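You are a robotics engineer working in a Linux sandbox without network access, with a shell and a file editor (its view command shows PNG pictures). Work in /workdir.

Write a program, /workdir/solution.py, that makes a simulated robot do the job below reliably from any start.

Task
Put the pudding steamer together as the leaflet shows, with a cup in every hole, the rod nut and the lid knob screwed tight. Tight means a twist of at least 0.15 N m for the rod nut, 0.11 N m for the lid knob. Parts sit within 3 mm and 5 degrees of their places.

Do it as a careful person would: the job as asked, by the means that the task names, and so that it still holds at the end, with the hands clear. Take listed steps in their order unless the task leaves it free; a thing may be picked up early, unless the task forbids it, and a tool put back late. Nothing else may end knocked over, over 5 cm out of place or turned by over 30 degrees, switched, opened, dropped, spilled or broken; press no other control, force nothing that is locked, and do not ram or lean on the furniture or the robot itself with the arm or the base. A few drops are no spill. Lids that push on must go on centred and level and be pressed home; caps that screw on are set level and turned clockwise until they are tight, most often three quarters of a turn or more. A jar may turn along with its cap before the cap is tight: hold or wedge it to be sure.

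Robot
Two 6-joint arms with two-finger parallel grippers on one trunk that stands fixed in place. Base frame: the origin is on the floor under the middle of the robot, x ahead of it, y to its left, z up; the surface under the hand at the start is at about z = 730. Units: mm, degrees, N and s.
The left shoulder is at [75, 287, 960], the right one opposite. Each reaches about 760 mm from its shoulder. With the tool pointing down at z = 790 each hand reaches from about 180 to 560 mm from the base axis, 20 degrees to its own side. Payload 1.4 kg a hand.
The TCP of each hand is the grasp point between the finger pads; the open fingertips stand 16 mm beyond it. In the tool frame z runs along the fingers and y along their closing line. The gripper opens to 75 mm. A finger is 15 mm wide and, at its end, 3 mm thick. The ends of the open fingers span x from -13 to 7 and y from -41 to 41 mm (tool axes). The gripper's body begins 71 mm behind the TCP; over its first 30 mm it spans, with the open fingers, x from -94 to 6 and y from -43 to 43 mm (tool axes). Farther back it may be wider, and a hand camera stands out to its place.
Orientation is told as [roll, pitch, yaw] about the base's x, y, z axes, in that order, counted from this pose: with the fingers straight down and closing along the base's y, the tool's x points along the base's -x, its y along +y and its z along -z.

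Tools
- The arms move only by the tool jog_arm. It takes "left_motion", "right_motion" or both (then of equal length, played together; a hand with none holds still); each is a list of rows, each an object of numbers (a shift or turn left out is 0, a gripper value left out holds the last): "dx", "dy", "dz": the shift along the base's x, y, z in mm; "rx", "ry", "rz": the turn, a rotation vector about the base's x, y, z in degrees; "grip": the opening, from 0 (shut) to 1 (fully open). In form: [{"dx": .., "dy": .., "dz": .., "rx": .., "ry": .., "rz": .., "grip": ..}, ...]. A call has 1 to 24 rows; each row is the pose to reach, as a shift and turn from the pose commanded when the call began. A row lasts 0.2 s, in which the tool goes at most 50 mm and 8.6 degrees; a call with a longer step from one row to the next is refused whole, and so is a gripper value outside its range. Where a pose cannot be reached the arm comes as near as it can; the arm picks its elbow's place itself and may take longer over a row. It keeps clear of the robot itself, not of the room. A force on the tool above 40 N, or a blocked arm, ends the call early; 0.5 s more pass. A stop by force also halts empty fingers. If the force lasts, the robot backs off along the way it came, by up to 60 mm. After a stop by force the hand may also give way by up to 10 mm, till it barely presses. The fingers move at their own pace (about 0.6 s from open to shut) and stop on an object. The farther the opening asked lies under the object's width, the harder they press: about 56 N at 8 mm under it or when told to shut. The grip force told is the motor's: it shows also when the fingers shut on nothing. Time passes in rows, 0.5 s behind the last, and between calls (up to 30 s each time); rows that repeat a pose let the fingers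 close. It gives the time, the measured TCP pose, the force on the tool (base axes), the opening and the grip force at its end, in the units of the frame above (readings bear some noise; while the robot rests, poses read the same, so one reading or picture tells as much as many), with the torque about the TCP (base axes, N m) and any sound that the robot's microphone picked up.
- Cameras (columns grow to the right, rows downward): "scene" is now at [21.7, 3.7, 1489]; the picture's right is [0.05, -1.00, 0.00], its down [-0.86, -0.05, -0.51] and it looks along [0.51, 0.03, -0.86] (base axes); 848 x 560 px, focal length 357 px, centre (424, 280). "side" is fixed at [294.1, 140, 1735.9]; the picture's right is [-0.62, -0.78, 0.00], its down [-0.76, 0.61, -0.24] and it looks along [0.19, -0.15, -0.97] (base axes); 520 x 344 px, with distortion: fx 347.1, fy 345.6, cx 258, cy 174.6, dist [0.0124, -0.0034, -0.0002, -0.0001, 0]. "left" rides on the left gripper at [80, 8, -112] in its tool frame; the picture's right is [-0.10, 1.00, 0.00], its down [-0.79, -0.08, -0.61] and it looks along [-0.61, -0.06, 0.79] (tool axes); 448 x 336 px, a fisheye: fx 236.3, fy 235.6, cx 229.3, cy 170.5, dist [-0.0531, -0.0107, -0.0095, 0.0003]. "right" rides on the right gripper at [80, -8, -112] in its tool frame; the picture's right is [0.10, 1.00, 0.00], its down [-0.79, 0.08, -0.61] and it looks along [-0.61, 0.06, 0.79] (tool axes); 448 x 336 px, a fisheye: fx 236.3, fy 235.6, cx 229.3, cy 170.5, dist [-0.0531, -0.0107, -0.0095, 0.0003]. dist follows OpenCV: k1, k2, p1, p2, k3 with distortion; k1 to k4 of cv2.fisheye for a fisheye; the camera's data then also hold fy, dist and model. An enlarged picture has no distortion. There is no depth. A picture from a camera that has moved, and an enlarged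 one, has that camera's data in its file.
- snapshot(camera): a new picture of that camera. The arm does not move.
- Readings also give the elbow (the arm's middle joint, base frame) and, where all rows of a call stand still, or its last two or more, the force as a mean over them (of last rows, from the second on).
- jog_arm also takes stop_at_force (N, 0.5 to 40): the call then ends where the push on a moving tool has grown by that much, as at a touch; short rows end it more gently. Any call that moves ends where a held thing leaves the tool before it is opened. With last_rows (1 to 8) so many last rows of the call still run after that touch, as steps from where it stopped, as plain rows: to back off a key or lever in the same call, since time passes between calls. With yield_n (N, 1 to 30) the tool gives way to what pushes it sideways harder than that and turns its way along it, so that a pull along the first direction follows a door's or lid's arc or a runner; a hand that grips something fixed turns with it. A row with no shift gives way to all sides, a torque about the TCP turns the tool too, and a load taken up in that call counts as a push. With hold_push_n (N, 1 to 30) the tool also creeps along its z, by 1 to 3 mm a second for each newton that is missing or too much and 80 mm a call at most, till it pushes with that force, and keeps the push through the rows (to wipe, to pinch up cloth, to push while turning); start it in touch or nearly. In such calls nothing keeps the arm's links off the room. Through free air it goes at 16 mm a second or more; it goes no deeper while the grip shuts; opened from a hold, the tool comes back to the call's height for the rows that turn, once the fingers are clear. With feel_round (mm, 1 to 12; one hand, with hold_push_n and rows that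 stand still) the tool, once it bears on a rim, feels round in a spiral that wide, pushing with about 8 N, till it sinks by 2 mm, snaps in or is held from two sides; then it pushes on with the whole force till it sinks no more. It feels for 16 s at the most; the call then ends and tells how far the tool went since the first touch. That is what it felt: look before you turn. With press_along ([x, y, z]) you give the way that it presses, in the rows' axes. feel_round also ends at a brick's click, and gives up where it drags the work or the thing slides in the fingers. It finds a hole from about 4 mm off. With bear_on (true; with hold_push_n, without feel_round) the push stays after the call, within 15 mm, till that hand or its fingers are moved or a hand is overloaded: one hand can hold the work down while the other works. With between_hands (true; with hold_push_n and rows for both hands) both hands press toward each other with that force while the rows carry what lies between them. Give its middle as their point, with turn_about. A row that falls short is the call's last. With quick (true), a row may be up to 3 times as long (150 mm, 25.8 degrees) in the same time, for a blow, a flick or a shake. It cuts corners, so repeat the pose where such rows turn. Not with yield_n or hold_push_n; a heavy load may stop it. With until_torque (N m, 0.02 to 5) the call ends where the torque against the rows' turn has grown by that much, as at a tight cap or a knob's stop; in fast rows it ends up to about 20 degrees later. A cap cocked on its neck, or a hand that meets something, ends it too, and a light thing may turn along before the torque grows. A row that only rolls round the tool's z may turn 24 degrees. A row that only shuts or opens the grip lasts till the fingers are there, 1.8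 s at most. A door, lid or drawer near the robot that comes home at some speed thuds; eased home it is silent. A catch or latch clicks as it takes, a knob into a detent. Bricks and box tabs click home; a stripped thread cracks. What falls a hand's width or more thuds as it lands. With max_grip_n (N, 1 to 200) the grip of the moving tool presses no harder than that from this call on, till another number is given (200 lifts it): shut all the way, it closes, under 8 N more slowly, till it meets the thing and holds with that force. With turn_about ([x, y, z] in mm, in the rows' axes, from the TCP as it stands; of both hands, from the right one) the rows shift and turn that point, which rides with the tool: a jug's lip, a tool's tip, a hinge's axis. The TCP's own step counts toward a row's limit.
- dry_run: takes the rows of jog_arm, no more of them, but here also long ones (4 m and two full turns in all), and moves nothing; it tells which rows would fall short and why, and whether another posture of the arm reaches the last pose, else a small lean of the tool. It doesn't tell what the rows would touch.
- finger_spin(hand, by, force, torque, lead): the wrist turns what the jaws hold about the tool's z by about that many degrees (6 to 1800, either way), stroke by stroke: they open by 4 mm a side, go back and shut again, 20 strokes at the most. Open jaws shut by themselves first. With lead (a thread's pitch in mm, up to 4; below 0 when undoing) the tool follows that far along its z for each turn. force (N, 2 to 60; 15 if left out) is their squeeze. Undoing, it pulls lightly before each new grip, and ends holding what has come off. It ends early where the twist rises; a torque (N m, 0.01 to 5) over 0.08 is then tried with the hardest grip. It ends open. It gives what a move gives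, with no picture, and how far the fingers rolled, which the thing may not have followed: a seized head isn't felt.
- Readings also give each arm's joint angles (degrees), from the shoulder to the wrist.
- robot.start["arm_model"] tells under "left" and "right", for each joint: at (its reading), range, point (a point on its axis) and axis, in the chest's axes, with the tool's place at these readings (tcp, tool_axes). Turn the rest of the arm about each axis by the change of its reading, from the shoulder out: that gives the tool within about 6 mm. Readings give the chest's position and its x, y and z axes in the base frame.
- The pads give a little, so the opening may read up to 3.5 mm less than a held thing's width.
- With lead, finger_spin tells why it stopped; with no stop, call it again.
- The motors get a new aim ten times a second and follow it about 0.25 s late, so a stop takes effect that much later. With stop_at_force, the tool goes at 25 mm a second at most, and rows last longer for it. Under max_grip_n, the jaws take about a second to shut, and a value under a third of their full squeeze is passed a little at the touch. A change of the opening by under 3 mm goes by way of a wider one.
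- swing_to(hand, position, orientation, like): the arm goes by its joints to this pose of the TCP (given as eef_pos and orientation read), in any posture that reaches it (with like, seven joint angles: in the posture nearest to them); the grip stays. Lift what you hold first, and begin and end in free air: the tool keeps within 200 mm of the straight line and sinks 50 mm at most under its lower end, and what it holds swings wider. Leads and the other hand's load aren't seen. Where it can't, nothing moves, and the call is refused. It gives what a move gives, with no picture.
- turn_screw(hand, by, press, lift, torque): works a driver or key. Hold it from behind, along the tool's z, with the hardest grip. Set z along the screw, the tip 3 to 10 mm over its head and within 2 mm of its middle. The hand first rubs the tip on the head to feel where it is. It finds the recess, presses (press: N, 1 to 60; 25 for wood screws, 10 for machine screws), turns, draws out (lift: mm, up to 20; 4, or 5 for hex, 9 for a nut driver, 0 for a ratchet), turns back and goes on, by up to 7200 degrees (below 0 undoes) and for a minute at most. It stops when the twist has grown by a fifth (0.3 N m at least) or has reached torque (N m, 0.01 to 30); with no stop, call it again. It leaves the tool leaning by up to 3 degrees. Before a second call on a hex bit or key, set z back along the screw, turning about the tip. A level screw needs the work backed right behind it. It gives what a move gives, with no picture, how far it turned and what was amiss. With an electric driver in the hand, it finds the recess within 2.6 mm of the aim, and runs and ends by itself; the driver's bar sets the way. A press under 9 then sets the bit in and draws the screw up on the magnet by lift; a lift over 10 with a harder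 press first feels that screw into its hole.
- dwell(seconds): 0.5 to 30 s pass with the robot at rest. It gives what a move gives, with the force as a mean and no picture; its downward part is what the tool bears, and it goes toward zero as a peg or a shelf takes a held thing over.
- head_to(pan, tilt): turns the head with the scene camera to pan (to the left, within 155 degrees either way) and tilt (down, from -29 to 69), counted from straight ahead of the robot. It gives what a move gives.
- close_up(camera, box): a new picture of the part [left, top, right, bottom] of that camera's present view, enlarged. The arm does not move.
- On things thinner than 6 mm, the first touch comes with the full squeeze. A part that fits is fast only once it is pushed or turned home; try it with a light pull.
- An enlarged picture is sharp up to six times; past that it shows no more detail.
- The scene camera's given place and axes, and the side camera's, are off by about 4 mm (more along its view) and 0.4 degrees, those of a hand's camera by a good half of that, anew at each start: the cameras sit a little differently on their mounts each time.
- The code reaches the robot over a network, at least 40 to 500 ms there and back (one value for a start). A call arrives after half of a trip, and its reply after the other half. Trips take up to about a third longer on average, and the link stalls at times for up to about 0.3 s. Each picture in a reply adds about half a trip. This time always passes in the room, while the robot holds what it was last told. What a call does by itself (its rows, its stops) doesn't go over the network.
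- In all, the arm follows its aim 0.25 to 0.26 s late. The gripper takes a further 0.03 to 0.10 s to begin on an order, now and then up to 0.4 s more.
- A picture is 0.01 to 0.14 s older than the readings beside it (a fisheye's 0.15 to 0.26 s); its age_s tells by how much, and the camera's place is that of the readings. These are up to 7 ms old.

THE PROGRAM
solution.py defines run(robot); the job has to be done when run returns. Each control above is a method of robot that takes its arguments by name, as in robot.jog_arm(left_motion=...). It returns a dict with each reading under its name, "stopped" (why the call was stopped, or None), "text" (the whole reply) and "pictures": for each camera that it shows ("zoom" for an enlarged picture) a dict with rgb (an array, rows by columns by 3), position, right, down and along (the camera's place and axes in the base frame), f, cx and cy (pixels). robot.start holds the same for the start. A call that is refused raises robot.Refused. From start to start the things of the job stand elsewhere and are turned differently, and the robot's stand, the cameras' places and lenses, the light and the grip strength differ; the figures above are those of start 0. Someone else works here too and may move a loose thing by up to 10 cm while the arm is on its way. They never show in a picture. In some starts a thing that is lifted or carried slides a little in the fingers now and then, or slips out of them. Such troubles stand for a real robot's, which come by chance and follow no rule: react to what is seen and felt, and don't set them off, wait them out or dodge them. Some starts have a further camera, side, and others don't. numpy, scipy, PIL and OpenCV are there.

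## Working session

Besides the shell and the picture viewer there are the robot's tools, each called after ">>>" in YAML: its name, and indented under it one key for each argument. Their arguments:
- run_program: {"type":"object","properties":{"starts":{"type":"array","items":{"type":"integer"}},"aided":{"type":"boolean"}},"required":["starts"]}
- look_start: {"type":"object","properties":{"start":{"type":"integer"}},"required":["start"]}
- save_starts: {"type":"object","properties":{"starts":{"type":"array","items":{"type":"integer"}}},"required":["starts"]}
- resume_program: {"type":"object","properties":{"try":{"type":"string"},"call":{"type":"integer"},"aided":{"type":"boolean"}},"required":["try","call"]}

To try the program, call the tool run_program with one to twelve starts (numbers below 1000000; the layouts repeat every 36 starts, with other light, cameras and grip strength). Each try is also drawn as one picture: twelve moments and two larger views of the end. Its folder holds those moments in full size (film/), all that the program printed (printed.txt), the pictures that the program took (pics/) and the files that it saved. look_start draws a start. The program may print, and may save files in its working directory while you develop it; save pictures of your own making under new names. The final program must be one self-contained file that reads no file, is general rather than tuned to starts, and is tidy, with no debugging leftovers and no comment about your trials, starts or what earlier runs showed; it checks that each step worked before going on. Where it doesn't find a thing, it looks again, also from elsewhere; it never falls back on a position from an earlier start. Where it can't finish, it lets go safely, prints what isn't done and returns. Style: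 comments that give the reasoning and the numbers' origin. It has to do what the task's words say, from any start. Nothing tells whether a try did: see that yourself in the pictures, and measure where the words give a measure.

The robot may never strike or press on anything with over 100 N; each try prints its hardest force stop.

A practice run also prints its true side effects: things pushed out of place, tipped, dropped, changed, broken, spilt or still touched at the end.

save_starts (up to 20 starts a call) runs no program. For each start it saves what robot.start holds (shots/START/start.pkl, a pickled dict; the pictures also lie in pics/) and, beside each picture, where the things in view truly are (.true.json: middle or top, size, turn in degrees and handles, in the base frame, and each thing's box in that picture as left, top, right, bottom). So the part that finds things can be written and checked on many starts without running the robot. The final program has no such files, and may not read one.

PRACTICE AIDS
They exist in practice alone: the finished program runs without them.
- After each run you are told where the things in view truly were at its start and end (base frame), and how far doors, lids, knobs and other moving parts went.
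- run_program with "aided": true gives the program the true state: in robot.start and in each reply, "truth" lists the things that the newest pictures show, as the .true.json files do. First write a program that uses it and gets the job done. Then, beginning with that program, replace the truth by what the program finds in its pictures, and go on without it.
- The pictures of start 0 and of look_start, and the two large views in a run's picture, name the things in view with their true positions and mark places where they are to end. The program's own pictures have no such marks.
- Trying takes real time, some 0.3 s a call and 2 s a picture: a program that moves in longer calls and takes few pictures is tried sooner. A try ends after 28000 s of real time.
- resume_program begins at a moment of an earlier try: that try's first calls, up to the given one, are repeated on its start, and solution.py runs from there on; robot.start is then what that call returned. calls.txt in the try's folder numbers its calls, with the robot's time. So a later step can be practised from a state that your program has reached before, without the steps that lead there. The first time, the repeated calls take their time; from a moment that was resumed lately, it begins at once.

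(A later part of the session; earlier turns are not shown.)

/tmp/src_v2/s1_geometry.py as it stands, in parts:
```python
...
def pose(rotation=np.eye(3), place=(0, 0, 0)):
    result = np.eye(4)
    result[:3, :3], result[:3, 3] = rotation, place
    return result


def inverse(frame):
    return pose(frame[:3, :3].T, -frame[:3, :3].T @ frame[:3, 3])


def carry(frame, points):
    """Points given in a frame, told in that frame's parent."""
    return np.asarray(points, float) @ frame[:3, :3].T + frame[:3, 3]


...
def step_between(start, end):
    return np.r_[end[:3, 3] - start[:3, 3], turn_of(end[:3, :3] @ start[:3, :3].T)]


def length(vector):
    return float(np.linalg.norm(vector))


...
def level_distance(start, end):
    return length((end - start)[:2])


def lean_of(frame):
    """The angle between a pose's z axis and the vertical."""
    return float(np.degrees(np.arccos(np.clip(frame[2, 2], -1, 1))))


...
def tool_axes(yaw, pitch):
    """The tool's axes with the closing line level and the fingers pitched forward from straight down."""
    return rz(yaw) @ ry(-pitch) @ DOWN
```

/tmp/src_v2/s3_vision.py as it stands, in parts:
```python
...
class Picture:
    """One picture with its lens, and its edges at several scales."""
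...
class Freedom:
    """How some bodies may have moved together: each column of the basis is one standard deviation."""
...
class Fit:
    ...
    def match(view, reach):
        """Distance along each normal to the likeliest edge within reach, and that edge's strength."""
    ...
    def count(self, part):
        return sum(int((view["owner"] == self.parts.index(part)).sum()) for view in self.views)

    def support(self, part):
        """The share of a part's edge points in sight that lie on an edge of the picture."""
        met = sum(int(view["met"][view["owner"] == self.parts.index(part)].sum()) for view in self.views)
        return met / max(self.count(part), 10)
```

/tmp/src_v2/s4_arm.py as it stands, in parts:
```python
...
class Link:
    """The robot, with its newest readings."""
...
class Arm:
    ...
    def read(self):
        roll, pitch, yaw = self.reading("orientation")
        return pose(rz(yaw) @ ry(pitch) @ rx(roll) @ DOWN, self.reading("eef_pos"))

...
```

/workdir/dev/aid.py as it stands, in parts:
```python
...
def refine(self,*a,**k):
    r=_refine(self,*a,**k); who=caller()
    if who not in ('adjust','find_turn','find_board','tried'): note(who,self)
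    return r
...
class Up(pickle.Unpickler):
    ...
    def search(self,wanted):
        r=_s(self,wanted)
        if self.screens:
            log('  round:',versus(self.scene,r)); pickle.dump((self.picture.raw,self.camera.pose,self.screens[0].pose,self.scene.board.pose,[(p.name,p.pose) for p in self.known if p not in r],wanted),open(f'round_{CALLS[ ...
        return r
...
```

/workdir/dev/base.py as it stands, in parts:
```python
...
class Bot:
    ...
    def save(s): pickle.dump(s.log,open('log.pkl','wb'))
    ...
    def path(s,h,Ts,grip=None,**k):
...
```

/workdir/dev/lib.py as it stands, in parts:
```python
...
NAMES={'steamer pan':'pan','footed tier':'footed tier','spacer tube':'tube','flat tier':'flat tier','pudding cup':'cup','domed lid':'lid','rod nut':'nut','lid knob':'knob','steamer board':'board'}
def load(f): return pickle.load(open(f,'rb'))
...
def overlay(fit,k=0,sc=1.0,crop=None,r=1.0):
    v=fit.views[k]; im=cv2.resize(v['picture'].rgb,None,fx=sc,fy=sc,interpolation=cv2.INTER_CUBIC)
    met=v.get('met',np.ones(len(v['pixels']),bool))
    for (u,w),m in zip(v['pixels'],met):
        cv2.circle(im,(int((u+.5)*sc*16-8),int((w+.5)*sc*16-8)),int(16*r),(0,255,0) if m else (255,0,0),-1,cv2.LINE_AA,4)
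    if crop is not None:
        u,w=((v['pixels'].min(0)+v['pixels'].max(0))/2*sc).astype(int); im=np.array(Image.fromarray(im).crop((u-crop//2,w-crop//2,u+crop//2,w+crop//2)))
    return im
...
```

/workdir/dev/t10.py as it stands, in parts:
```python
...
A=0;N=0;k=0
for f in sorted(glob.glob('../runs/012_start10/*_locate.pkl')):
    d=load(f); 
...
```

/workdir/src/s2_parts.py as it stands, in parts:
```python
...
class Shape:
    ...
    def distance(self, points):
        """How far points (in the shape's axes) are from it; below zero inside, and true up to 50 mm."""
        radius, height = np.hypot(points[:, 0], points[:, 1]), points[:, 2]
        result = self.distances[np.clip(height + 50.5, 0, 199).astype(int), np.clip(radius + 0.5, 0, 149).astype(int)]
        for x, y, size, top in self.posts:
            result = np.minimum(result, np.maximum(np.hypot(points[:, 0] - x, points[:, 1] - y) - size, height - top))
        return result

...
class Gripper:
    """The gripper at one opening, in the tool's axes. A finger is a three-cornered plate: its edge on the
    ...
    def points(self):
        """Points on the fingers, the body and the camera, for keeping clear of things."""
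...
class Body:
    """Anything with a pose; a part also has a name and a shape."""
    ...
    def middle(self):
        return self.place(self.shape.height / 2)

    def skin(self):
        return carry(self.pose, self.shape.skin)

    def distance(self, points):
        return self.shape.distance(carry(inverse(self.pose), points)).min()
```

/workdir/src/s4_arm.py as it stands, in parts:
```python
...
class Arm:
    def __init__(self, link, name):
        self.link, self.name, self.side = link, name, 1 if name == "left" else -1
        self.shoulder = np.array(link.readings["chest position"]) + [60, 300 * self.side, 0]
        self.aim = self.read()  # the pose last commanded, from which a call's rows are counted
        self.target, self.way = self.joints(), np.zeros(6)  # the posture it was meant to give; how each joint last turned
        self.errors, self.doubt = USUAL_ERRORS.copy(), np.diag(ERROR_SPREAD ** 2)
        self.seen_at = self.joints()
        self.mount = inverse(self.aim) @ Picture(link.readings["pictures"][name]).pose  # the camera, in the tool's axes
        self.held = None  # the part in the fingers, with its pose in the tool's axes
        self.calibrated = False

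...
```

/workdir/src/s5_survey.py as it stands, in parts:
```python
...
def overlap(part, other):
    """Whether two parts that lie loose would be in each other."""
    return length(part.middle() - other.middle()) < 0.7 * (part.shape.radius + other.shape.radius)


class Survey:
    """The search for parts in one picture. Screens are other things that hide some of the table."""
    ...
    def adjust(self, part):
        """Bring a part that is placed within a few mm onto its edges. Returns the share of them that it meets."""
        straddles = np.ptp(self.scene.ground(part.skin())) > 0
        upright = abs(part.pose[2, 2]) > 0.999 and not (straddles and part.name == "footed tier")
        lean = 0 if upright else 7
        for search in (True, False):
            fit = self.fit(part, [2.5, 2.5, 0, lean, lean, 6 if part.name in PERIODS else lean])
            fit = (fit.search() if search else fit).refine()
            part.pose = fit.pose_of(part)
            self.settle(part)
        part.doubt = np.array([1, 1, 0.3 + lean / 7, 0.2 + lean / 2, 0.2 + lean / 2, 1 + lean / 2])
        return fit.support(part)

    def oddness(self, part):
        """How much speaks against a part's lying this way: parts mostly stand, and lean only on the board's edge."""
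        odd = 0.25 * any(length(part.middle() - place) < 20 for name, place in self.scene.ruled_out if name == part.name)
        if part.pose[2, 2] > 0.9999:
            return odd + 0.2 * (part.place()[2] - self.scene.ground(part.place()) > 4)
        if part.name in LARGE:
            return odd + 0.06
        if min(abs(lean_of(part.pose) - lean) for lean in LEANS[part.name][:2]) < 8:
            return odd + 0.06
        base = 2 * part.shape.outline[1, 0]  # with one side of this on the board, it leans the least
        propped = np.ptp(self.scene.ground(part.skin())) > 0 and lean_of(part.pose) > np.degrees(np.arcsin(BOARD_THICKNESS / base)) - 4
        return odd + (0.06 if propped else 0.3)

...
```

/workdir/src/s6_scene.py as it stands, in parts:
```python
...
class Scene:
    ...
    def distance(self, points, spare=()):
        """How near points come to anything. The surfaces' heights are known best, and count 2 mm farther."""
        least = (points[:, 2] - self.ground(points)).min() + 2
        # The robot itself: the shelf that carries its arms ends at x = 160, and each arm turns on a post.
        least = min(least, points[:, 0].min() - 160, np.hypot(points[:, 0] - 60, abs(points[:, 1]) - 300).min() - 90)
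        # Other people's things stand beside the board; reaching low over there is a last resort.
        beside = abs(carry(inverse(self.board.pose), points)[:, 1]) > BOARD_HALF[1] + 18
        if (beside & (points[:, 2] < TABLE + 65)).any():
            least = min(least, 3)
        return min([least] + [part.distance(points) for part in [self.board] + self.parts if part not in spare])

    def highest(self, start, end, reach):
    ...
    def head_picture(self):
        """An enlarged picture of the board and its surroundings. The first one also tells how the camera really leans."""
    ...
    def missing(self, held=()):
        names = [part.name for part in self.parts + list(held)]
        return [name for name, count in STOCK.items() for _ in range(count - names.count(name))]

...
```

```bash
cd /workdir/runs; L=030_start11/log.txt; grep -E '=====|TROUBLE|!!' $L | cut -c1-130 | head -12;  n=$(grep -m1 TROUBLE $L | awk '{print $1}'); awk -v a=$((n-12)) -v b=$((n+18)) '$1>=a && $1<=b' $L | cut -c1-200; tail -12 $L | cut -c1-200; for d in 029_* 030_*; do echo -n "$d "; grep -B1 -A1 -E '^ *[0-9]+ +slide= approach' $d/log.txt | grep -A1 'land= approach' | grep 'slide=' | sed 's/.*miss \[//' | awk '{s+=$3; q+=$3*$3; n++; if($3>m)m=$3} END{printf "n %d mean %.1f sd %.1f max %.1f\n",n,s/n,sqrt(q/n-s*s/n/n),m}'; done
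```

```text
   0 ===== take_stock clock 0 real 0
  37 ===== seat 0 footed tier clock 115 real 152
  69 ===== seat 1 cup clock 156 real 202
 114 ===== seat 2 cup clock 223 real 272
 164 ===== seat 3 cup clock 294 real 346
 192 ===== seat 4 tube clock 336 real 387
 222 ===== seat 5 flat tier clock 382 real 439
 278 ===== seat 6 cup clock 454 real 530
 290   !! TROUBLE in put the cup cannot be brought to its seat as it is held
 290 ===== take_stock clock 473 real 550
 304 ===== seat 6 cup clock 492 real 578
 315   !! TROUBLE in put the cup cannot be brought to its seat as it is held
 278   * 0278_082_locate cam [0.1 -0.1 -0.5 -0.0 -0.0 -0.0] boar:79:1.00 pan:194:0.74 lid:148:0.83 cup:132:0.73 cup:96:0.68 cup:54:0.57 foot:228:0.90 cup:66:0.58 cup:99:0.62 cup:26:0.73 flat:638:0.86 
 278   look_at= flat[519.8 -37.5 818.2]l0 e[2.8 2.5 -0.8]t0
 278 put= pan[521.0 -37.5 764.6]l0 e[3.0 2.5 -0.4]t0; flat[521.0 -37.3 818.0]l0 e[4.0 2.7 -1.0]t0
 278 ===== seat 6 cup clock 454 real 530
 278 pick cup [557.7 269.2 757.9] lean 0.80 l36/0 cost 11.41
 279   travel= r-0/39 [270.0 -470.0 990.0] miss [1.7 3.5 4.5 0.1 -0.3 -0.5]
 280   travel= l36/0 [552.7 269.0 809.4] miss [-0.7 1.4 -0.2 -0.1 -0.1 -0.1]
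 282   * 0282_083_locate cam [-0.0 -0.8 0.1 -0.0 -0.1 0.1] boar:61:0.98 pan:45:0.78 lid:104:0.85 cup:101:0.50 cup:112:0.59 cup:192:0.81 cup:24:0.54 flat:36:0.47
 282   look_at= cup[557.9 268.8 757.9]l1 e[0.9 0.8 -0.1]t0
 283   land= approach miss [-0.1 0.2 0.3 -0.1 0.3 0.1] F [-0.4 0.0 0.5] Tz 0.01 w 66.30
 284   slide= approach [553.3 268.9 784.1] miss [1.1 -0.2 0.4 -0.1 0.3 0.1] F [0.6 0.6 0.8] Tz 0.02 w 66.30
 286   * 0286_084_locate cam [-0.2 -0.3 0.1 -0.0 0.0 -0.0] boar:59:1.00 pan:38:0.53 lid:55:0.84 cup:111:0.56 cup:113:0.65 cup:196:0.73 cup:13:0.54 flat:13:0.15
 286   look_at= cup[557.9 268.9 757.9]l1 e[0.9 0.9 -0.1]t0
 287   grip= 0 15 F [-0.6 -0.2 0.5] Tz 0.02 w 49.60
 288   slide= pick [554.3 268.3 819.9] miss [1.4 -0.4 -2.0 -0.2 0.2 -0.2] F [-0.1 0.2 -1.0] Tz -0.02 w 49.60
 290   * 0290_085_inspect_held cup:212:0.75
 290 put cup [561.2 -45.1 792.4]
 290   !! TROUBLE in put the cup cannot be brought to its seat as it is held
 290 ===== take_stock clock 473 real 550
 291 travel= l35/-28 [373.2 470.0 994.8] miss [1.7 -1.2 1.2 -0.2 0.1 0.3]
 291 survey
 296   * 0296_086_head_picture cam [0.0 0.0 0.0 0.0 0.0 0.0] boar:128:0.92 boar[3.6 -0.0 0.0 0.0 0.0 -0.2]
 296   * 0296_087_follow_stack cam [0.0 0.0 0.0 0.0 0.0 0.0] pan:126:0.87 foot:115:0.77 cup:57:0.79 cup:62:0.82 cup:22:0.23 flat:322:0.64 pan[-0.8 -1.6 0.0 0.0 0.0 -0.0] foot[-0.3 -1.6 0.0 0.0 0.0 -0.
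 296   * 0296_088_follow_stack cam [0.0 0.0 0.0 0.0 0.0 0.0] pan:125:0.86 foot:107:0.92 cup:55:0.80 cup:61:0.85 cup:24:0.71 flat:322:0.85 pan[-0.7 -1.4 0.0 0.0 0.0 0.1] foot[-0.1 -1.4 0.0 0.0 0.0 0.1]
 296 survey= pan[520.3 -38.9 764.6]l0 e[2.3 1.1 -0.4]t0; foot[520.9 -38.7 791.0]l0 e[2.9 1.3 0.0]t0; cup[506.8 -0.2 766.1]l0 e[1.8 0.8 0.1]t0; cup[494.6 -70.1 766.1]l0 e[2.6 0.9 0.1]t0; cup[561.2 -45.
 296 put_aside left
 296   set_down l13/0 [483.6 238.4 748.2] 21.98
 297     travel= l13/0 [496.4 236.5 814.0] miss [-0.3 0.4 -0.7 0.0 0.1 0.0]
 298     * 0298_089_locate cam [-0.5 -0.5 1.0 0.0 -0.1 0.1] boar:45:1.00 pan:70:0.74 foot:57:0.49 cup:63:0.56 cup:48:0.62 cup:60:0.37 tube:19:0.42 flat:222:0.59 cup:95:0.48 cup:40:0.70
 299     land= set_down miss [-0.1 0.1 -1.1 -0.3 0.4 0.1] F [-0.9 -0.4 0.1] Tz 0.04 w 49.60
 300     slide= set_down [496.4 236.5 787.0] miss [1.1 0.1 2.5 -0.3 0.2 0.1] F [-0.7 -1.0 3.2] Tz 0.03 w 49.60
 301     grip= 66 F [-0.3 -0.8 0.2] Tz 0.00 w 65.70
 302     slide= let_go [497.6 236.1 829.7] miss [2.2 0.1 -0.5 -0.3 0.1 0.0] F [1.9 -0.1 -0.1] Tz 0.02 w 65.70
 304     * 0304_090_locate cam [-0.1 0.0 -0.1 0.1 0.2 -0.3] boar:48:0.96 pan:74:0.74 foot:70:0.44 cup:69:0.45 cup:50:0.58 cup:51:0.71 tube:18:0.44 flat:248:0.66 lid:9:0.60 cup:70:0.39 cup:74:0.62 cup:
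 304     look_at= cup[477.7 243.2 757.7]l0 e[1.7 1.2 -0.3]t0
 304 ===== seat 6 cup clock 492 real 578
 304 pick cup [477.7 243.2 757.7] lean 0.12 l35/-0 cost 11.03
 305   travel= l35/-0 [473.4 243.9 809.3] miss [2.0 1.0 0.5 -0.1 0.2 0.3]
 307   * 0307_091_locate cam [-0.2 0.2 0.1 -0.2 -0.1 -0.1] boar:51:0.90 pan:82:0.71 foot:24:0.29 cup:32:0.59 cup:39:0.54 cup:52:0.42 tube:22:0.23 flat:256:0.34 lid:39:0.69 cup:107:0.50 cup:126:0.42 cu
 307   look_at= cup[476.1 243.8 757.7]l0 e[0.1 1.8 -0.3]t0
 308   land= approach miss [0.9 -0.2 -0.4 -0.4 0.4 0.1] F [-0.7 -0.1 0.3] Tz -0.01 w 65.70
 561   * 0561_174_locate cam [-1.2 0.4 0.1 0.1 -0.1 -0.4] boar:44:0.89 pan:104:0.66 foot:22:0.73 cup:22:0.45 cup:45:0.49 cup:37:0.38 tube:43:0.40 flat:289:0.26 lid:64:0.97 nut:36:0.42 cup:27:0.85 cup:
 561   look_at= cup[476.5 215.8 757.7]l0 e[1.5 1.8 -0.3]t0
 562   grip= 0 15 F [0.2 1.0 -0.6] Tz -0.01 w 49.60
 563   slide= pick [472.5 215.3 818.7] miss [0.4 0.1 -1.2 -0.2 0.3 -0.1] F [1.0 0.0 -0.7] Tz -0.01 w 49.60
 565   * 0565_175_inspect_held cup:208:0.69 cup[-0.1 -0.1 -1.1 0.0 -0.3 -0.0]
 565 put cup [561.1 -46.4 792.4]
 565   !! TROUBLE in put the cup cannot be brought to its seat as it is held
 565 put_aside left
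 565   set_down l13/-0 [483.5 218.7 748.2] 21.98
 566     !! jog_arm stopped in row 8 (left hand): the held thing left the tool; the commanded pose is now the measured one ['stopped in row 8 (left hand): the held thing left the tool; the commanded p
 566     !! TROUBLE in travel the left arm stopped: stopped in row 8 (left hand): the held thing left the tool; the commanded pose is now the measured one
 566 ===== end clock 826 real 1093
029_start1 n 18 mean 0.8 sd 1.0 max 3.6
029_start10 n 19 mean 0.7 sd 1.0 max 3.1
029_start6 n 15 mean 0.0 sd 0.8 max 2.0
029_start8 n 21 mean 0.9 sd 2.0 max 6.5
030_start11 n 23 mean 0.7 sd 1.5 max 4.8
030_start15 n 8 mean 1.7 sd 2.2 max 5.6
030_start16 n 33 mean 2.1 sd 2.7 max 7.5
030_start3 n 44 mean 7.2 sd 3.5 max 9.9
```

```bash
cd /workdir/runs; rm -f /tmp/m.png; python - <<'EOF'
from PIL import Image
import numpy as np,glob
a=Image.open('030_start16/0848_198_locate.jpg'); b=Image.open('030_start16/0845_197_locate.jpg')
W=Image.new('RGB',(max(a.width,b.width),a.height+b.height)); W.paste(a,(0,0)); W.paste(b,(0,a.height)); W.save('/tmp/m.png')
EOF
```

```text
(no output)
```

View /tmp/m.png

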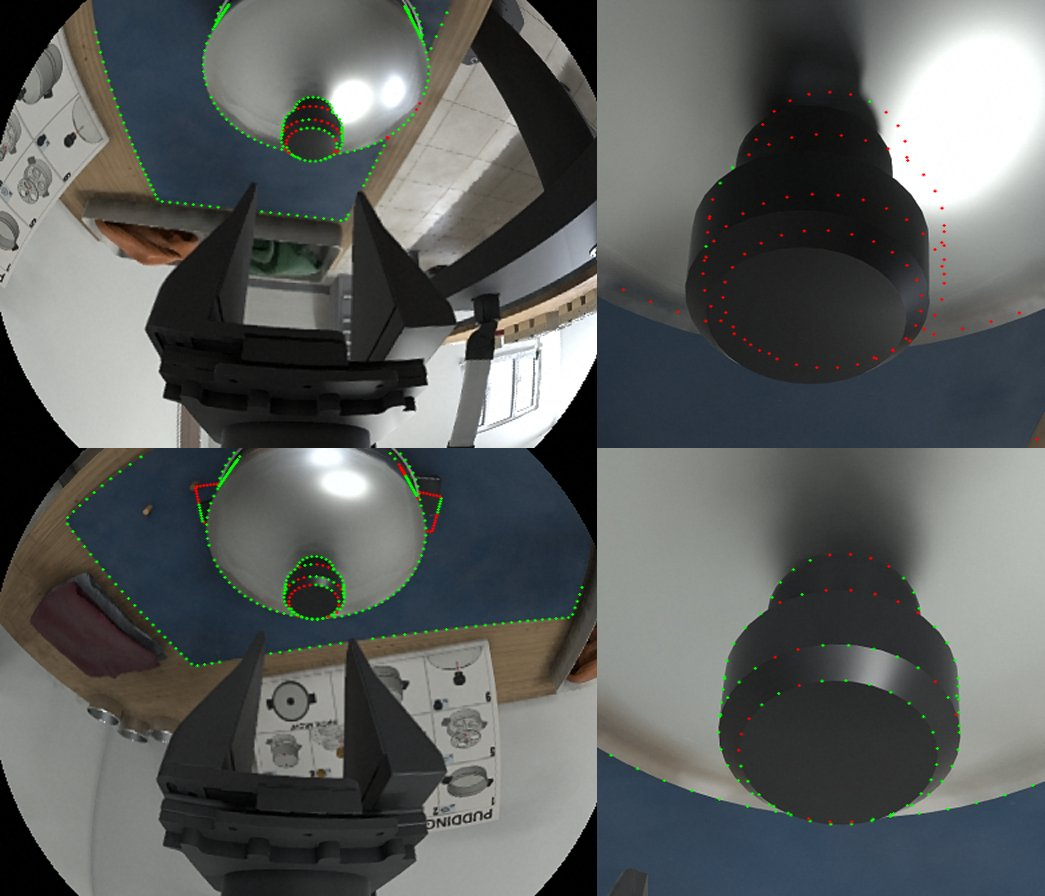

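```bash
cd /workdir/dev; python - <<'EOF'
from lib import *
import glob
a=load('/workdir/runs/030_start16/0848_198_locate.pkl')
for p in a['pics']: print({k:(np.round(v,2) if k not in('model',) else v) for k,v in p.items() if k not in ('rgb','dist','right','down')})
for d in sorted(glob.glob('/workdir/runs/030_*'))+sorted(glob.glob('/workdir/runs/029_*')):
    m=[]
    for f in sorted(glob.glob(d+'/*_locate.pkl')):
        a=load(f)
        if len(a['pics'])==2: m.append((length(np.subtract(a['pics'][0]['position'],a['pics'][1]['position'])),f[-19:-11]))
    print(d[-11:],len(m),[(round(x,1),n) for x,n in sorted(m)[::-1][:5]],np.median([x for x,_ in m]))
EOF
head -c 900 /workdir/runs/030_start16/calls.txt; sed -n '846,849p' /workdir/runs/030_start16/calls.txt | cut -c1-250
```

```text
{'position': array([ 527.9, -224.8, 1001.3]), 'along': array([-0.15,  0.87, -0.46]), 'f': np.float64(236.3), 'cx': np.float64(229.3), 'cy': np.float64(170.5), 'fy': np.float64(235.6), 'model': 'fisheye', 'age_s': np.float64(0.19)}
{'position': array([ 527.5, -224.9, 1000.5]), 'along': array([-0.16,  0.87, -0.46]), 'f': np.float64(1197.5), 'cx': np.float64(202.4), 'cy': np.float64(624.7), 'age_s': np.float64(0.19)}
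030_start11 78 [(0.8, '0454_138'), (0.4, '0182_054'), (0.3, '0379_114'), (0.3, '0209_064'), (0.3, '0225_070')] 0.0
030_start15 30 [(0.4, '0105_030'), (0.2, '0131_038'), (0.2, '0101_029'), (0.1, '0124_036'), (0.1, '0116_035')] 0.0
030_start16 120 [(1.4, '0431_123'), (0.9, '0713_166'), (0.9, '0848_198'), (0.8, '0808_189'), (0.8, '0448_128')] 0.0
/030_start3 89 [(1.5, '0112_036'), (0.4, '0202_061'), (0.2, '0221_066'), (0.2, '0127_039'), (0.2, '0516_141')] 0.0
/029_start1 106 [(1.3, '0254_073'), (1.3, '0237_068'), (1.0, '0032_011'), (0.9, '0583_125'), (0.4, '0562_121')] 0.0
029_start10 109 [(1.7, '0549_129'), (1.2, '0598_134'), (0.6, '0707_161'), (0.5, '0313_092'), (0.5, '0087_027')] 0.0
/029_start6 81 [(1.2, '0576_127'), (0.5, '0171_047'), (0.3, '0218_059'), (0.2, '0084_023'), (0.2, '0118_032')] 0.0
/029_start8 114 [(1.5, '0073_024'), (0.7, '0456_123'), (0.1, '0726_162'), (0.1, '0294_085'), (0.1, '0556_133')] 0.0
1 2.8 s jog_arm
2 7.1 s jog_arm
3 8.5 s head_to
4 8.6 s snapshot
5 9.0 s close_up
6 9.2 s close_up
7 9.5 s close_up
8 9.8 s close_up
9 26.8 s jog_arm
10 27.0 s snapshot
11 27.2 s close_up
12 27.5 s snapshot
13 30.6 s jog_arm
14 30.8 s snapshot
15 33.9 s jog_arm
16 34.0 s snapshot
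17 38.8 s jog_arm
18 41.7 s jog_arm
19 41.9 s snapshot
20 42.1 s close_up
21 42.4 s snapshot
22 45.5 s jog_arm
23 45.7 s snapshot
24 48.8 s jog_arm
25 48.9 s snapshot
26 53.6 s jog_arm
27 58.1 s jog_arm
28 58.3 s snapshot
29 84.5 s jog_arm
30 84.7 s snapshot
31 100.8 s jog_arm
32 101.0 s snapshot
33 110.1 s jog_arm
34 110.2 s snapshot
35 118.5 s jog_arm
36 121.4 s jog_arm
37 121.6 s snapshot
38 131.2 s jog_arm
39 131.4 s snapshot
40 131.6 s close_up
41 133.6 s jog_arm
42 135.6 s jog_arm
43 135.8 s snapshot
44 136.0 s close_up
45 137.8 s jog_arm
46 139.8 s jog_arm
47 140.0 s snapshot
48 140.2 s close_up
49 145.4 846 1415.2 s jog_arm
847 1415.3 s snapshot
848 1415.5 s close_up
849 1420.3 s jog_arm
```

```bash
cd /workdir/dev; python - <<'EOF'
from lib import *
import json,glob
for k in range(20):
    T={}
    for f in sorted(glob.glob(f'/workdir/shots/{k}/pics/*.true.json'))[::-1]:
        d=json.load(open(f)); d=d if isinstance(d,list) else d.get('things',d)
        for t in d: T[t['name']]=t
    if 'steamer board' not in T: continue
    b=np.array(T['steamer board']['centre'])
    print(k,b[:2],[(n[:12],(np.array(t['centre'])-b*[1,1,0]).astype(int).tolist(),t.get('size'),t.get('foot_top_z')) for n,t in T.items() if n in('wash tray','folded maroon t-shirt')] if k<3 else [(n[:9],(np.array(t['centre'])-b*[1,1,0]).astype(int).tolist()[:2]) for n,t in T.items() if n not in NAMES])
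EOF
cat > /workdir/solution.py <<'EOF'
import sys; sys.path.insert(0,'/workdir/dev')
from lib import *
def run(robot):
    L=Link(robot); arm=Arm(L,'left'); first=True
    for y in (230,100,0):
      for z in (763,):
        for pitch in (-25,-15,-5,5,15):
            out=[]
            for x in (260,245,230,215,200,185):
                g=pose(tool_axes(0 if y>150 else -30,pitch),[x,y,z]); mid=pose(g[:3,:3],[320,y,z])
                rows=[dict(zip(("dx","dy","dz","rx","ry","rz"),step_between(arm.read(),p).tolist())) for p in (mid,g)]
                r=robot.dry_run(left_motion=rows); t=r['text']
                if first or (x==185 and pitch==15 and y==230): print(t[:600]); first=False
                open('t.txt','a').write(f'{y} {z} {pitch} {x} {t!r}\n')
EOF
```

```text
0 [515. -20.] [('folded maroo', [20, -453, 761], [215.0, 244.0, 21.0], [751.0, 771.0])]
1 [515. -70.] [('folded maroo', [20, -453, 761], [215.0, 244.0, 21.0], [751.0, 771.0])]
2 [465. -70.] []
3 [415. -70.] [('folded ma', [20, -453]), ('folded gr', [28, -448])]
4 [465. -20.] [('green t-s', [-29, 460])]
5 [565.  30.] [('green t-s', [-29, 460])]
6 [515. -20.] [('green t-s', [-29, 460]), ('folded ma', [20, -453])]
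7 [565.  30.] []
8 [618.  37.] [('green t-s', [-32, 453])]
9 [471.  37.] [('folded ma', [14, -460]), ('green t-s', [-35, 453])]
10 [ 415. -120.] [('green t-s', [-29, 460]), ('folded ma', [20, -453])]
11 [605. -16.] [('green t-s', [-19, 456]), ('folded ma', [30, -457])]
13 [565. -20.] [('green t-s', [-29, 460]), ('folded ma', [20, -453])]
14 [515.  30.] [('green t-s', [-29, 460]), ('wash tray', [97, 460])]
15 [502. -66.] [('green t-s', [-66, 456]), ('wash tray', [60, 456])]
16 [565. -70.] [('green t-s', [-29, 460]), ('wash tray', [97, 460])]
17 [ 515. -120.] [('green t-s', [-29, 460]), ('wash tray', [97, 460])]
18 [465.  30.] [('folded ma', [20, -453]), ('folded gr', [28, -448])]
19 [515. -70.] [('green t-s', [-29, 460]), ('wash tray', [97, 460])]
```

>>> run_program:
  starts: [3]
  aided: true

```text
start 3: the program ran to its end; ended at 10 s after 90 calls; force stops 0; side effects: none; picture: runs/031_start3/film.png
truly, at the start (base frame, mm): steamer pan middle [490.0, -70.0, 765.0], turned -90.0 degrees; footed tier middle [298.0, -94.0, 788.0], turned 26.0 degrees; spacer tube middle [229.0, 94.0, 750.0], turned 30.0 degrees; flat tier middle [531.0, -287.0, 750.0], turned -120.0 degrees; pudding cup middle [219.0, 228.0, 751.0], turned 142.0 degrees; pudding cup middle [285.0, 164.0, 758.0], turned -13.0 degrees; pudding cup middle [282.0, 51.0, 758.0], turned 90.0 degrees; pudding cup middle [363.0, 213.0, 758.0], turned 90.0 degrees; pudding cup middle [363.0, 132.0, 758.0], turned 90.0 degrees; pudding cup middle [363.0, 51.0, 758.0], turned 90.0 degrees; domed lid middle [495.0, 152.0, 791.0], turned 90.0 degrees; rod nut middle [222.0, -222.0, 739.0], turned -48.0 degrees; lid knob middle [382.0, -329.0, 756.0], turned -135.0 degrees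; steamer board middle [415.0, -70.0, 741.0], turned -90.0 degrees; folded maroon t-shirt middle [435.0, -523.0, 761.0], turned -89.0 degrees; folded grey t-shirt middle [443.0, -518.0, 740.0], turned -91.0 degrees
truly, at the end (base frame, mm): steamer pan middle [490.0, -70.0, 765.0], turned -90.0 degrees; footed tier middle [298.0, -94.0, 788.0], turned 26.0 degrees; spacer tube middle [229.0, 94.0, 750.0], turned 30.0 degrees; flat tier middle [531.0, -287.0, 750.0], turned -120.0 degrees; pudding cup middle [219.0, 228.0, 751.0], turned 142.0 degrees; pudding cup middle [285.0, 164.0, 758.0], turned -13.0 degrees; pudding cup middle [282.0, 51.0, 758.0], turned 90.0 degrees; pudding cup middle [363.0, 213.0, 758.0], turned 90.0 degrees; pudding cup middle [363.0, 132.0, 758.0], turned 90.0 degrees; pudding cup middle [363.0, 51.0, 758.0], turned 90.0 degrees; domed lid middle [495.0, 152.0, 791.0], turned 90.0 degrees; rod nut middle [222.0, -222.0, 739.0], turned -48.0 degrees; lid knob middle [382.0, -329.0, 756.0], turned -135.0 degrees; steamer board middle [415.0, -70.0, 741.0], turned -90.0 degrees; folded maroon t-shirt middle [435.0, -523.0, 761.0], turned -89.0 degrees; folded grey t-shirt middle [443.0, -518.0, 740.0], turned -91.0 degrees
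every row is in reach
left hand would fall short: row 2 (row 2: the arm would meet the robot's body; short by 110.0 mm and 0.0 degrees; no clear posture reaches the last pose from here; it does with the tool turned by [0.0, 30.0, 0.0] degrees about the base axes)
```

```bash
cd /workdir/runs/031_start3; python - <<'EOF'
import collections
R=collections.defaultdict(list)
for l in open('t.txt'):
    y,z,p,x,t=l.split(' ',4); R[(y,p)].append(x+(':ok' if 'every row' in t else ':BODY' if 'body' in t else ':'+t[40:90]))
for k,v in R.items(): print(k,*v)
EOF
cd /workdir/dev; python - <<'EOF'
from lib import *
import json,glob
for k in (14,):
    for f in sorted(glob.glob(f'/workdir/shots/{k}/pics/*.true.json')):
        d=json.load(open(f)); d=d if isinstance(d,list) else d.get('things',d)
        for t in d:
            if t['name'] in('wash tray','green t-shirt'): print({a:b for a,b in t.items() if a in('name','centre','size','foot_top_z','yaw')})
EOF
```

```text
('230', '-25') 260:ok 245:ok 230:ok 215:ok 200:ok 185:ok
('230', '-15') 260:ok 245:ok 230:ok 215:ok 200:ok 185:ok
('230', '-5') 260:ok 245:ok 230:ok 215:ok 200:ok 185:ok
('230', '5') 260:ok 245:ok 230:ok 215:BODY 200:BODY 185:BODY
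('230', '15') 260:BODY 245:BODY 230:BODY 215:BODY 200:BODY 185:BODY
('100', '-25') 260:ok 245:ok 230:ok 215:ok 200:ok 185:ok
('100', '-15') 260:ok 245:ok 230:ok 215:ok 200:ok 185:BODY
('100', '-5') 260:ok 245:ok 230:ok 215:ok 200:ok 185:BODY
('100', '5') 260:ok 245:ok 230:BODY 215:ok 200:BODY 185:BODY
('100', '15') 260:BODY 245:BODY 230:BODY 215:BODY 200:BODY 185:BODY
('0', '-25') 260:1: joint 4 at its end (1 is at the shoulder); shor 245:1: joint 4 at its end (1 is at the shoulder); shor 230:1: joint 4 at its end (1 is at the shoulder); shor 215:1: joint 4 at its end (1 is at the shoulder); shor 200:1: joint 4 at its end (1 is at the shoulder); shor 185:1: joint 4 at its end (1 is at the shoulder); shor
('0', '-15') 260:ok 245:ok 230:ok 215:ok 200:ok 185:BODY
('0', '-5') 260:ok 245:ok 230:ok 215:ok 200:ok 185:BODY
('0', '5') 260:ok 245:ok 230:BODY 215:ok 200:BODY 185:BODY
('0', '15') 260:BODY 245:BODY 230:BODY 215:BODY 200:BODY 185:BODY
{'name': 'green t-shirt', 'centre': [486.0, 490.0, 760.0]}
{'name': 'wash tray', 'centre': [612.0, 490.0, 755.0], 'size': [230.0, 545.0, 50.0], 'yaw': -90.0, 'foot_top_z': [730.0, 780.0]}
{'name': 'green t-shirt', 'centre': [486.0, 490.0, 760.0]}
{'name': 'wash tray', 'centre': [612.0, 490.0, 755.0], 'size': [230.0, 545.0, 50.0], 'yaw': -90.0, 'foot_top_z': [730.0, 780.0]}
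{'name': 'green t-shirt', 'centre': [486.0, 490.0, 760.0]}
{'name': 'wash tray', 'centre': [612.0, 490.0, 755.0], 'size': [230.0, 545.0, 50.0], 'yaw': -90.0, 'foot_top_z': [730.0, 780.0]}
{'name': 'green t-shirt', 'centre': [486.0, 490.0, 760.0]}
{'name': 'wash tray', 'centre': [612.0, 490.0, 755.0], 'size': [230.0, 545.0, 50.0], 'yaw': -90.0, 'foot_top_z': [730.0, 780.0]}
```

```bash
cd /workdir/dev; cat sv.py; rm -f /tmp/m.png; cat > sv2.py <<'EOF'
from lib import *
import glob
def head(folder,k=0):
    a=load(sorted(glob.glob(f'/workdir/runs/{folder}/*head_picture.pkl'))[k]); pic=Picture(a['pics'][0]); S=Scene(None)
    S.camera=Body(a['camfit']); S.board=Body(a['parts'][0][2],'board'); return S,pic,a['truth']
if __name__=='__main__':
    S,pic,truth=head(sys.argv[1]); sv=Survey(S,pic,S.camera,[]); c=Survey.candidates
    def cand(self,*a):
        for m,p in c(self,*a):
            if m>.3: print(p.name,p.middle(),round(lean_of(p.pose)),round(m,2))
            yield m,p
    Survey.candidates=cand
    f=sv.search(S.missing())
    fit=Fit([pic],S.camera,f,[Freedom([S.camera],[.01]*6)]).refine((2,)); pic.rgb=np.uint8(np.clip(pic.rgb,0,255))
    Image.fromarray(overlay(fit,0,.7,r=.8)).save('/tmp/m.png')
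EOF
python sv2.py 030_start15
```

```text
from lib import *
import glob
def score(found,truth):
    T=[p for p in truth_parts(truth) if p.name!='board']; rows=[]
    for t in T:
        c=[f for f in found if f.name==t.name and length((f.middle()-t.centre)[:2])<25]
        rows.append((t,c[0] if c else None))
    off=np.median([f.middle()-t.centre for t,f in rows if f],axis=0)*[1,1,0]; out=[]
    for t,f in rows:
        if not f: out.append(f'MISSING {t.name}{t.centre}'); continue
        e=f.middle()-t.centre-off; l=lean_of(f.pose); l=min(l,180-l) if t.name=='tube' else l
        if length(e[:2])>2 or abs(e[2])>2 or abs(l-t.tilt)>3 or t.tilt>2: out.append(f'{t.name}{e} lean {l:.0f}/{t.tilt}')
    out+=[f'FALSE {f.name}{f.middle()}' for f in found if f not in [r[1] for r in rows]]
    return off,np.sqrt(np.mean([length((f.middle()-t.centre-off)[:2])**2 for t,f in rows if f])),out
def run(k,verbose=False,cal=True):
    d=load(glob.glob(f'/workdir/runs/*_start{k}/survey.pkl')[0]); w=Picture(d['wide']); m=Picture(dict(d['mosaic'],rgb=d['mosaic']['rgb']*(130/d['mosaic']['rgb'].mean()))); cam=Body(w.pose); S=Scene(None); b=S.board=find_board(w,cam); t0=time.time()
    f=Fit([m],cam,[b],[Freedom([b],[3,3,0,0,0,.5])]+[Freedom([cam],[0,0,5,.4,.4,0])]*cal).search().refine(); b.pose,cam.pose=f.pose_of(b),f.pose_of(cam)
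    V=Survey(S,m,cam,[]); best=[]
    def log(p,*a):
        if a[0]>.4: best.append(f'{p.name[:3]}{a[0]:.2f}')
        if verbose: print('   '*len(a),p.name,p.middle(),round(lean_of(p.pose)),np.array(a))
    V.log=log
    found=V.search([n for n,c in STOCK.items() for _ in range(c)]); off,rms,out=score(found,d['truth'])
    print(k,f'{time.time()-t0:.0f}s',off[:2],f'rms {rms:.1f}',' '.join(best)); print('      ','; '.join(out))
    f=Fit([m],cam,found+[b],[Freedom([cam],[1e-3,0,0,0,0,0])]).refine((2,)); m.rgb=np.uint8(m.rgb.clip(0,255)); return overlay(f,0,1,r=1.3)
if __name__=='__main__':
    for k in sys.argv[1:]: im=run(k,False,not os.environ.get('NOCAL'))
    Image.fromarray(im).save('/tmp/m.png')
lid [578.95 152.02 790.  ] 0 0.96
pan [576.73 -70.14 764.65] 0 0.8
footed tier [410.03 -62.31 788.7 ] 0 0.96
flat tier [ 579.95 -292.37  750.  ] 0 0.89
nut [ 405.15 -340.1   750.85] 0 0.9
cup [367.38  47.98 757.79] 0 0.93
cup [366.37 129.09 757.65] 0 0.87
cup [448.2   49.14 757.65] 0 0.86
cup [447.04 130.06 757.65] 0 0.9
cup [445.9  210.81 757.75] 0 0.92
cup [365.33 209.96 757.65] 0 0.89
knob [ 320.3  -217.63  745.08] 69 0.73
tube [ 463.46 -234.79  762.  ] 0 0.61
tube [ 463.46 -234.79  762.  ] 0 0.61
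tube [ 562.76 -282.91  762.  ] 0 0.41
tube [403.33 -61.63 762.  ] 0 0.43
```

View /tmp/m.png

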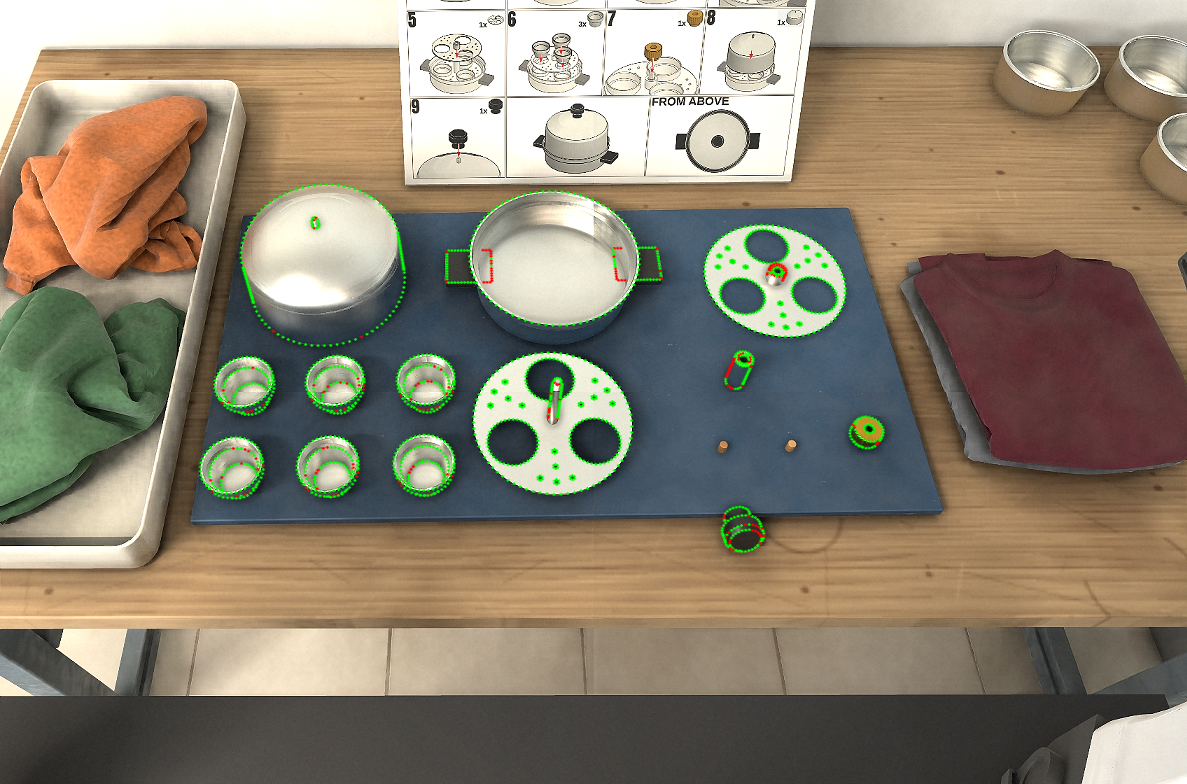

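```bash
cd /workdir; cat > dev/ed.py <<'EOF'
def sub(f,a,b,n=1):
    p=f'/workdir/src/{f}.py' if '/' not in f else f; s=open(p).read(); assert s.count(a)>=1,(f,a); assert n!=1 or s.count(a)==1,(f,a,s.count(a)); open(p,'w').write(s.replace(a,b))
EOF
cd dev; python - <<'EOF'
from ed import sub
# survey
sub('s5_survey','''    return length(part.middle() - other.middle()) < 0.7 * (part.shape.radius + other.shape.radius)
''','''    smaller, larger = sorted((part, other), key=lambda body: body.shape.radius)
    near = length(part.middle() - other.middle()) < 0.7 * (part.shape.radius + other.shape.radius)
    return near or level_distance(smaller.middle(), larger.middle()) < larger.shape.radius or larger.distance(smaller.skin()) < -6
''')
sub('s5_survey','''        return fit.support(part)

    def oddness''','''        return fit.support(part) * min(1, fit.count(part) / 50)  # a few points in sight prove nothing

    def oddness''')
sub('s5_survey','''        if part.pose[2, 2] > 0.9999:
''','''        odd += 0.15 * (self.scene.room_beside(part.middle()[None]) < 0)
        if part.pose[2, 2] > 0.9999:
''')
# room
sub('s6_scene','''        # The robot itself: the shelf that carries its arms ends at x = 160, and each arm turns on a post.
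        least = min(least, points[:, 0].min() - 160, np.hypot(points[:, 0] - 60, abs(points[:, 1]) - 300).min() - 90)
        # Other people's things stand beside the board; reaching low over there is a last resort.
        beside = abs(carry(inverse(self.board.pose), points)[:, 1]) > BOARD_HALF[1] + 18
        if (beside & (points[:, 2] < TABLE + 65)).any():
            least = min(least, 3)
        return min([least] + [part.distance(points) for part in [self.board] + self.parts if part not in spare])
''','''        # The robot itself, as dry_run tells it: a shelf up to x = 160 and z = 855, the trunk, and a post for each arm.
        x, y, z = points.T
        least = min(least, np.maximum(x - 160, z - 855).min(), x.min() - 115, np.hypot(x - 60, abs(y) - 300).min() - 70)
        return min([least] + [part.distance(points) for part in [self.board] + self.parts if part not in spare])

    def room_beside(self, points):
        """Other people's things, up to 55 mm high, begin some 20 mm from the board's ends. How near points come to them."""
        return np.maximum(BOARD_HALF[1] + 18 - abs(carry(inverse(self.board.pose), points)[:, 1]), points[:, 2] - TABLE - 55).min()
''')
EOF
cat > rnd.py <<'EOF'
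from lib import *
import glob
for d in sys.argv[1:]:
  truth=load(sorted(glob.glob(f'/workdir/runs/{d}/*head_picture.pkl'))[0])['truth']
  for f in sorted(glob.glob(f'/workdir/runs/{d}/round_*.pkl')):
    raw,cam,tool,board,known,wanted=load(f); S=Scene(None); S.board=Body(board,'board')
    known=[Body(p,n) for n,p in known]; tr=[(NAMES[t['name']],np.array(t['centre'])) for t in truth if t['name'] in NAMES]
    def true(p): return any(n==p.name and level_distance(c,p.middle())<16 for n,c in tr)
    known=[p for p in known if true(p)]; S.parts=known
    sv=Survey(S,Picture(raw),Body(cam),known,[Body(tool,shape=Gripper(75))]); c=Survey.candidates; out=[]; t=time.time()
    def cand(self,*a):
        for m,p in c(self,*a):
            if m>.42 and not any(overlap(p,o) for o in self.known): out.append(f'{"T" if true(p) else "f"}{p.name[:3]}{lean_of(p.pose):.0f}:{m:.2f}@{length(p.middle()-cam[:3,3]):.0f}')
            yield m,p
    Survey.candidates=cand; sv.search(S.missing()); Survey.candidates=c
    print(f[-22:],f'{time.time()-t:.0f}s',*out,flush=True)
EOF
(python rnd.py 030_start3 030_start15 > /tmp/r1.txt 2>&1 &); python rnd.py 030_start16 030_start11; sleep 3; cat /tmp/r1.txt
```

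```text
0_start16/round_28.pkl 36s fcup89:0.58@487 fcup96:0.47@387 fcup89:0.63@487
0_start16/round_30.pkl 34s Tnut0:0.84@331 Tcup71:0.58@236
0_start16/round_32.pkl 37s Tcup23:0.70@280
0_start16/round_34.pkl 23s Tnut0:0.83@435 Tcup25:0.80@270 fcup21:0.69@680 Tkno0:0.52@623 fkno74:0.52@586
0_start16/round_37.pkl 21s Tnut0:0.83@450 Tkno0:0.74@299 fcup78:0.48@696 fcup90:0.46@556 Ttub0:0.64@338 Ttub0:0.62@338
0_start11/round_28.pkl 33s Tcup0:0.53@300 Tcup0:0.50@349 ftub86:0.63@421 Tcup0:0.48@300 Tcup0:0.44@349 Tcup0:0.46@300
0_start11/round_30.pkl 22s Tnut0:0.81@356 Tcup0:0.60@306 fcup71:0.42@239
0_start11/round_32.pkl 14s Tcup0:0.70@301
0_start11/round_34.pkl 20s Tnut0:0.66@466 Tcup0:0.60@361 ftub97:0.53@622 fcup24:0.55@679 ftub120:0.42@518 Tkno108:0.44@572 fcup24:0.46@670
0_start11/round_37.pkl 13s Tkno0:0.78@311
30_start3/round_30.pkl 32s ftub101:0.58@645 ftub82:0.50@373 ftub73:0.42@408 fcup35:0.47@463 Tcup0:0.76@286
30_start3/round_32.pkl 30s Tnut0:0.75@382 fkno65:0.47@563 ftub65:0.47@358 ftub59:0.68@544 fcup69:0.47@580
0_start15/round_28.pkl 32s fnut0:0.47@345 fkno0:0.45@339
0_start15/round_30.pkl 30s Tnut0:0.76@497 Tcup0:0.63@263 Tcup0:0.69@262 ftub61:0.46@268 fcup75:0.45@614 Tcup0:0.58@263
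0_start15/round_32.pkl 30s fcup36:0.45@404 fcup96:0.49@249 fcup70:0.45@488 Tcup0:0.59@277 Tcup0:0.67@256
0_start15/round_34.pkl 38s Tnut0:0.60@614 Tnut0:0.57@615 Tnut0:0.60@614 Tcup0:0.61@311 Tcup0:0.44@339 Tkno61:0.52@499 ftub67:0.61@581 fcup98:0.47@281 fcup97:0.44@373 Tcup0:0.56@311 Tcup0:0.56@311
```

```bash
cd /workdir/runs; python - <<'EOF'
import re,glob,collections
R=collections.defaultdict(list)
for f in sorted(glob.glob('029_*/log.txt')+glob.glob('030_*/log.txt')):
    name=None; prev=''; cur=None
    for l in open(f):
        m=re.match(r' *\d+ +put ([a-z ]+) \[',l)
        if m: name=m[1]
        m=re.match(r' *\d+ +pass_gate ([\d.]+)',l)
        if m: cur=[]; R[(name,m[1])].append(cur)
        m=re.search(r'slide= pass_gate .* miss \[(\S+) (\S+) (\S+) .*F \[\S+ \S+ (\S+)\]',l)
        if m and 'land=' in prev: cur.append(f'{float(m[3]):.0f}/{float(m[4]):.0f}' if name not in('nut','knob') else f'{m[3]}/{m[4]}')
        prev=l
for k,v in R.items(): print(k,' | '.join(' '.join(c) for c in v))
EOF
```

```text
('footed tier', '45') 1/-1 | 2/-1 | 5/-1 | -0/-1 | -1/-0 | -1/-1 | 3/0 | 1/-0
('footed tier', '8') 3/-1 | 3/0 | 2/0 | 2/-0 | 2/1 | 2/2 | 3/1 | 2/2
('cup', '20') 1/0 | 1/1 | 1/0 | 0/-1 | -3/0 | 1/0 | 2/0 | 2/-0 | 0/0 | 1/-1 | 2/0 | 0/1 | 4/-0 | 1/0 | -1/0 | 0/-0 | -2/-0 | -1/0 | 2/0 | 6/0 | 10/1 -3/0 | 1/-0 | 4/0 | -1/-0 | 5/1 | 2/-0 | -1/0 | 1/-0 | 4/-0 | -2/-0 | 2/0 | -0/0 | 2/-0 | 2/-0 | 4/1 | -3/-0 | 0/-0 | -1/-0 | -0/0 | -1/0 | -1/0
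('tube', '67.70') -2/1 | -1/-1 | 8/7 10/6 1/0 | 8/4 10/5 2/1 | -0/-0 | 1/0 | 2/-0
('flat tier', '27.70') -1/-0 | 1/-1 | -1/0 | 1/0 | -0/-0 | 1/0 | -0/-0 | 4/-1
('nut', '11.70') 7.6/5.9 9.4/8.6 9.5/6.9 10.1/7.3 10.0/4.9 6.2/5.7 | 6.9/3.7 6.5/4.5 | 6.8/2.8 9.6/6.5 9.5/6.8 9.5/6.3 6.7/2.1 | 6.6/3.4 6.5/1.7 | 8.1/3.7 10.1/3.5 9.8/5.0 6.1/-0.1
('lid', '68') 2/-0 | 5/-1 | 1/-2 | 4/-0
('lid', '11.30') 9/4 10/3 -0/-0 | 3/-2 | 1/-2 | -0/-1
('knob', '10.40') 5.7/2.1 9.8/5.2 9.9/5.4 4.4/3.4 | 5.6/1.6 4.2/1.8 | 5.7/0.8 4.8/1.5 | 6.2/2.9 5.3/-0.4
```

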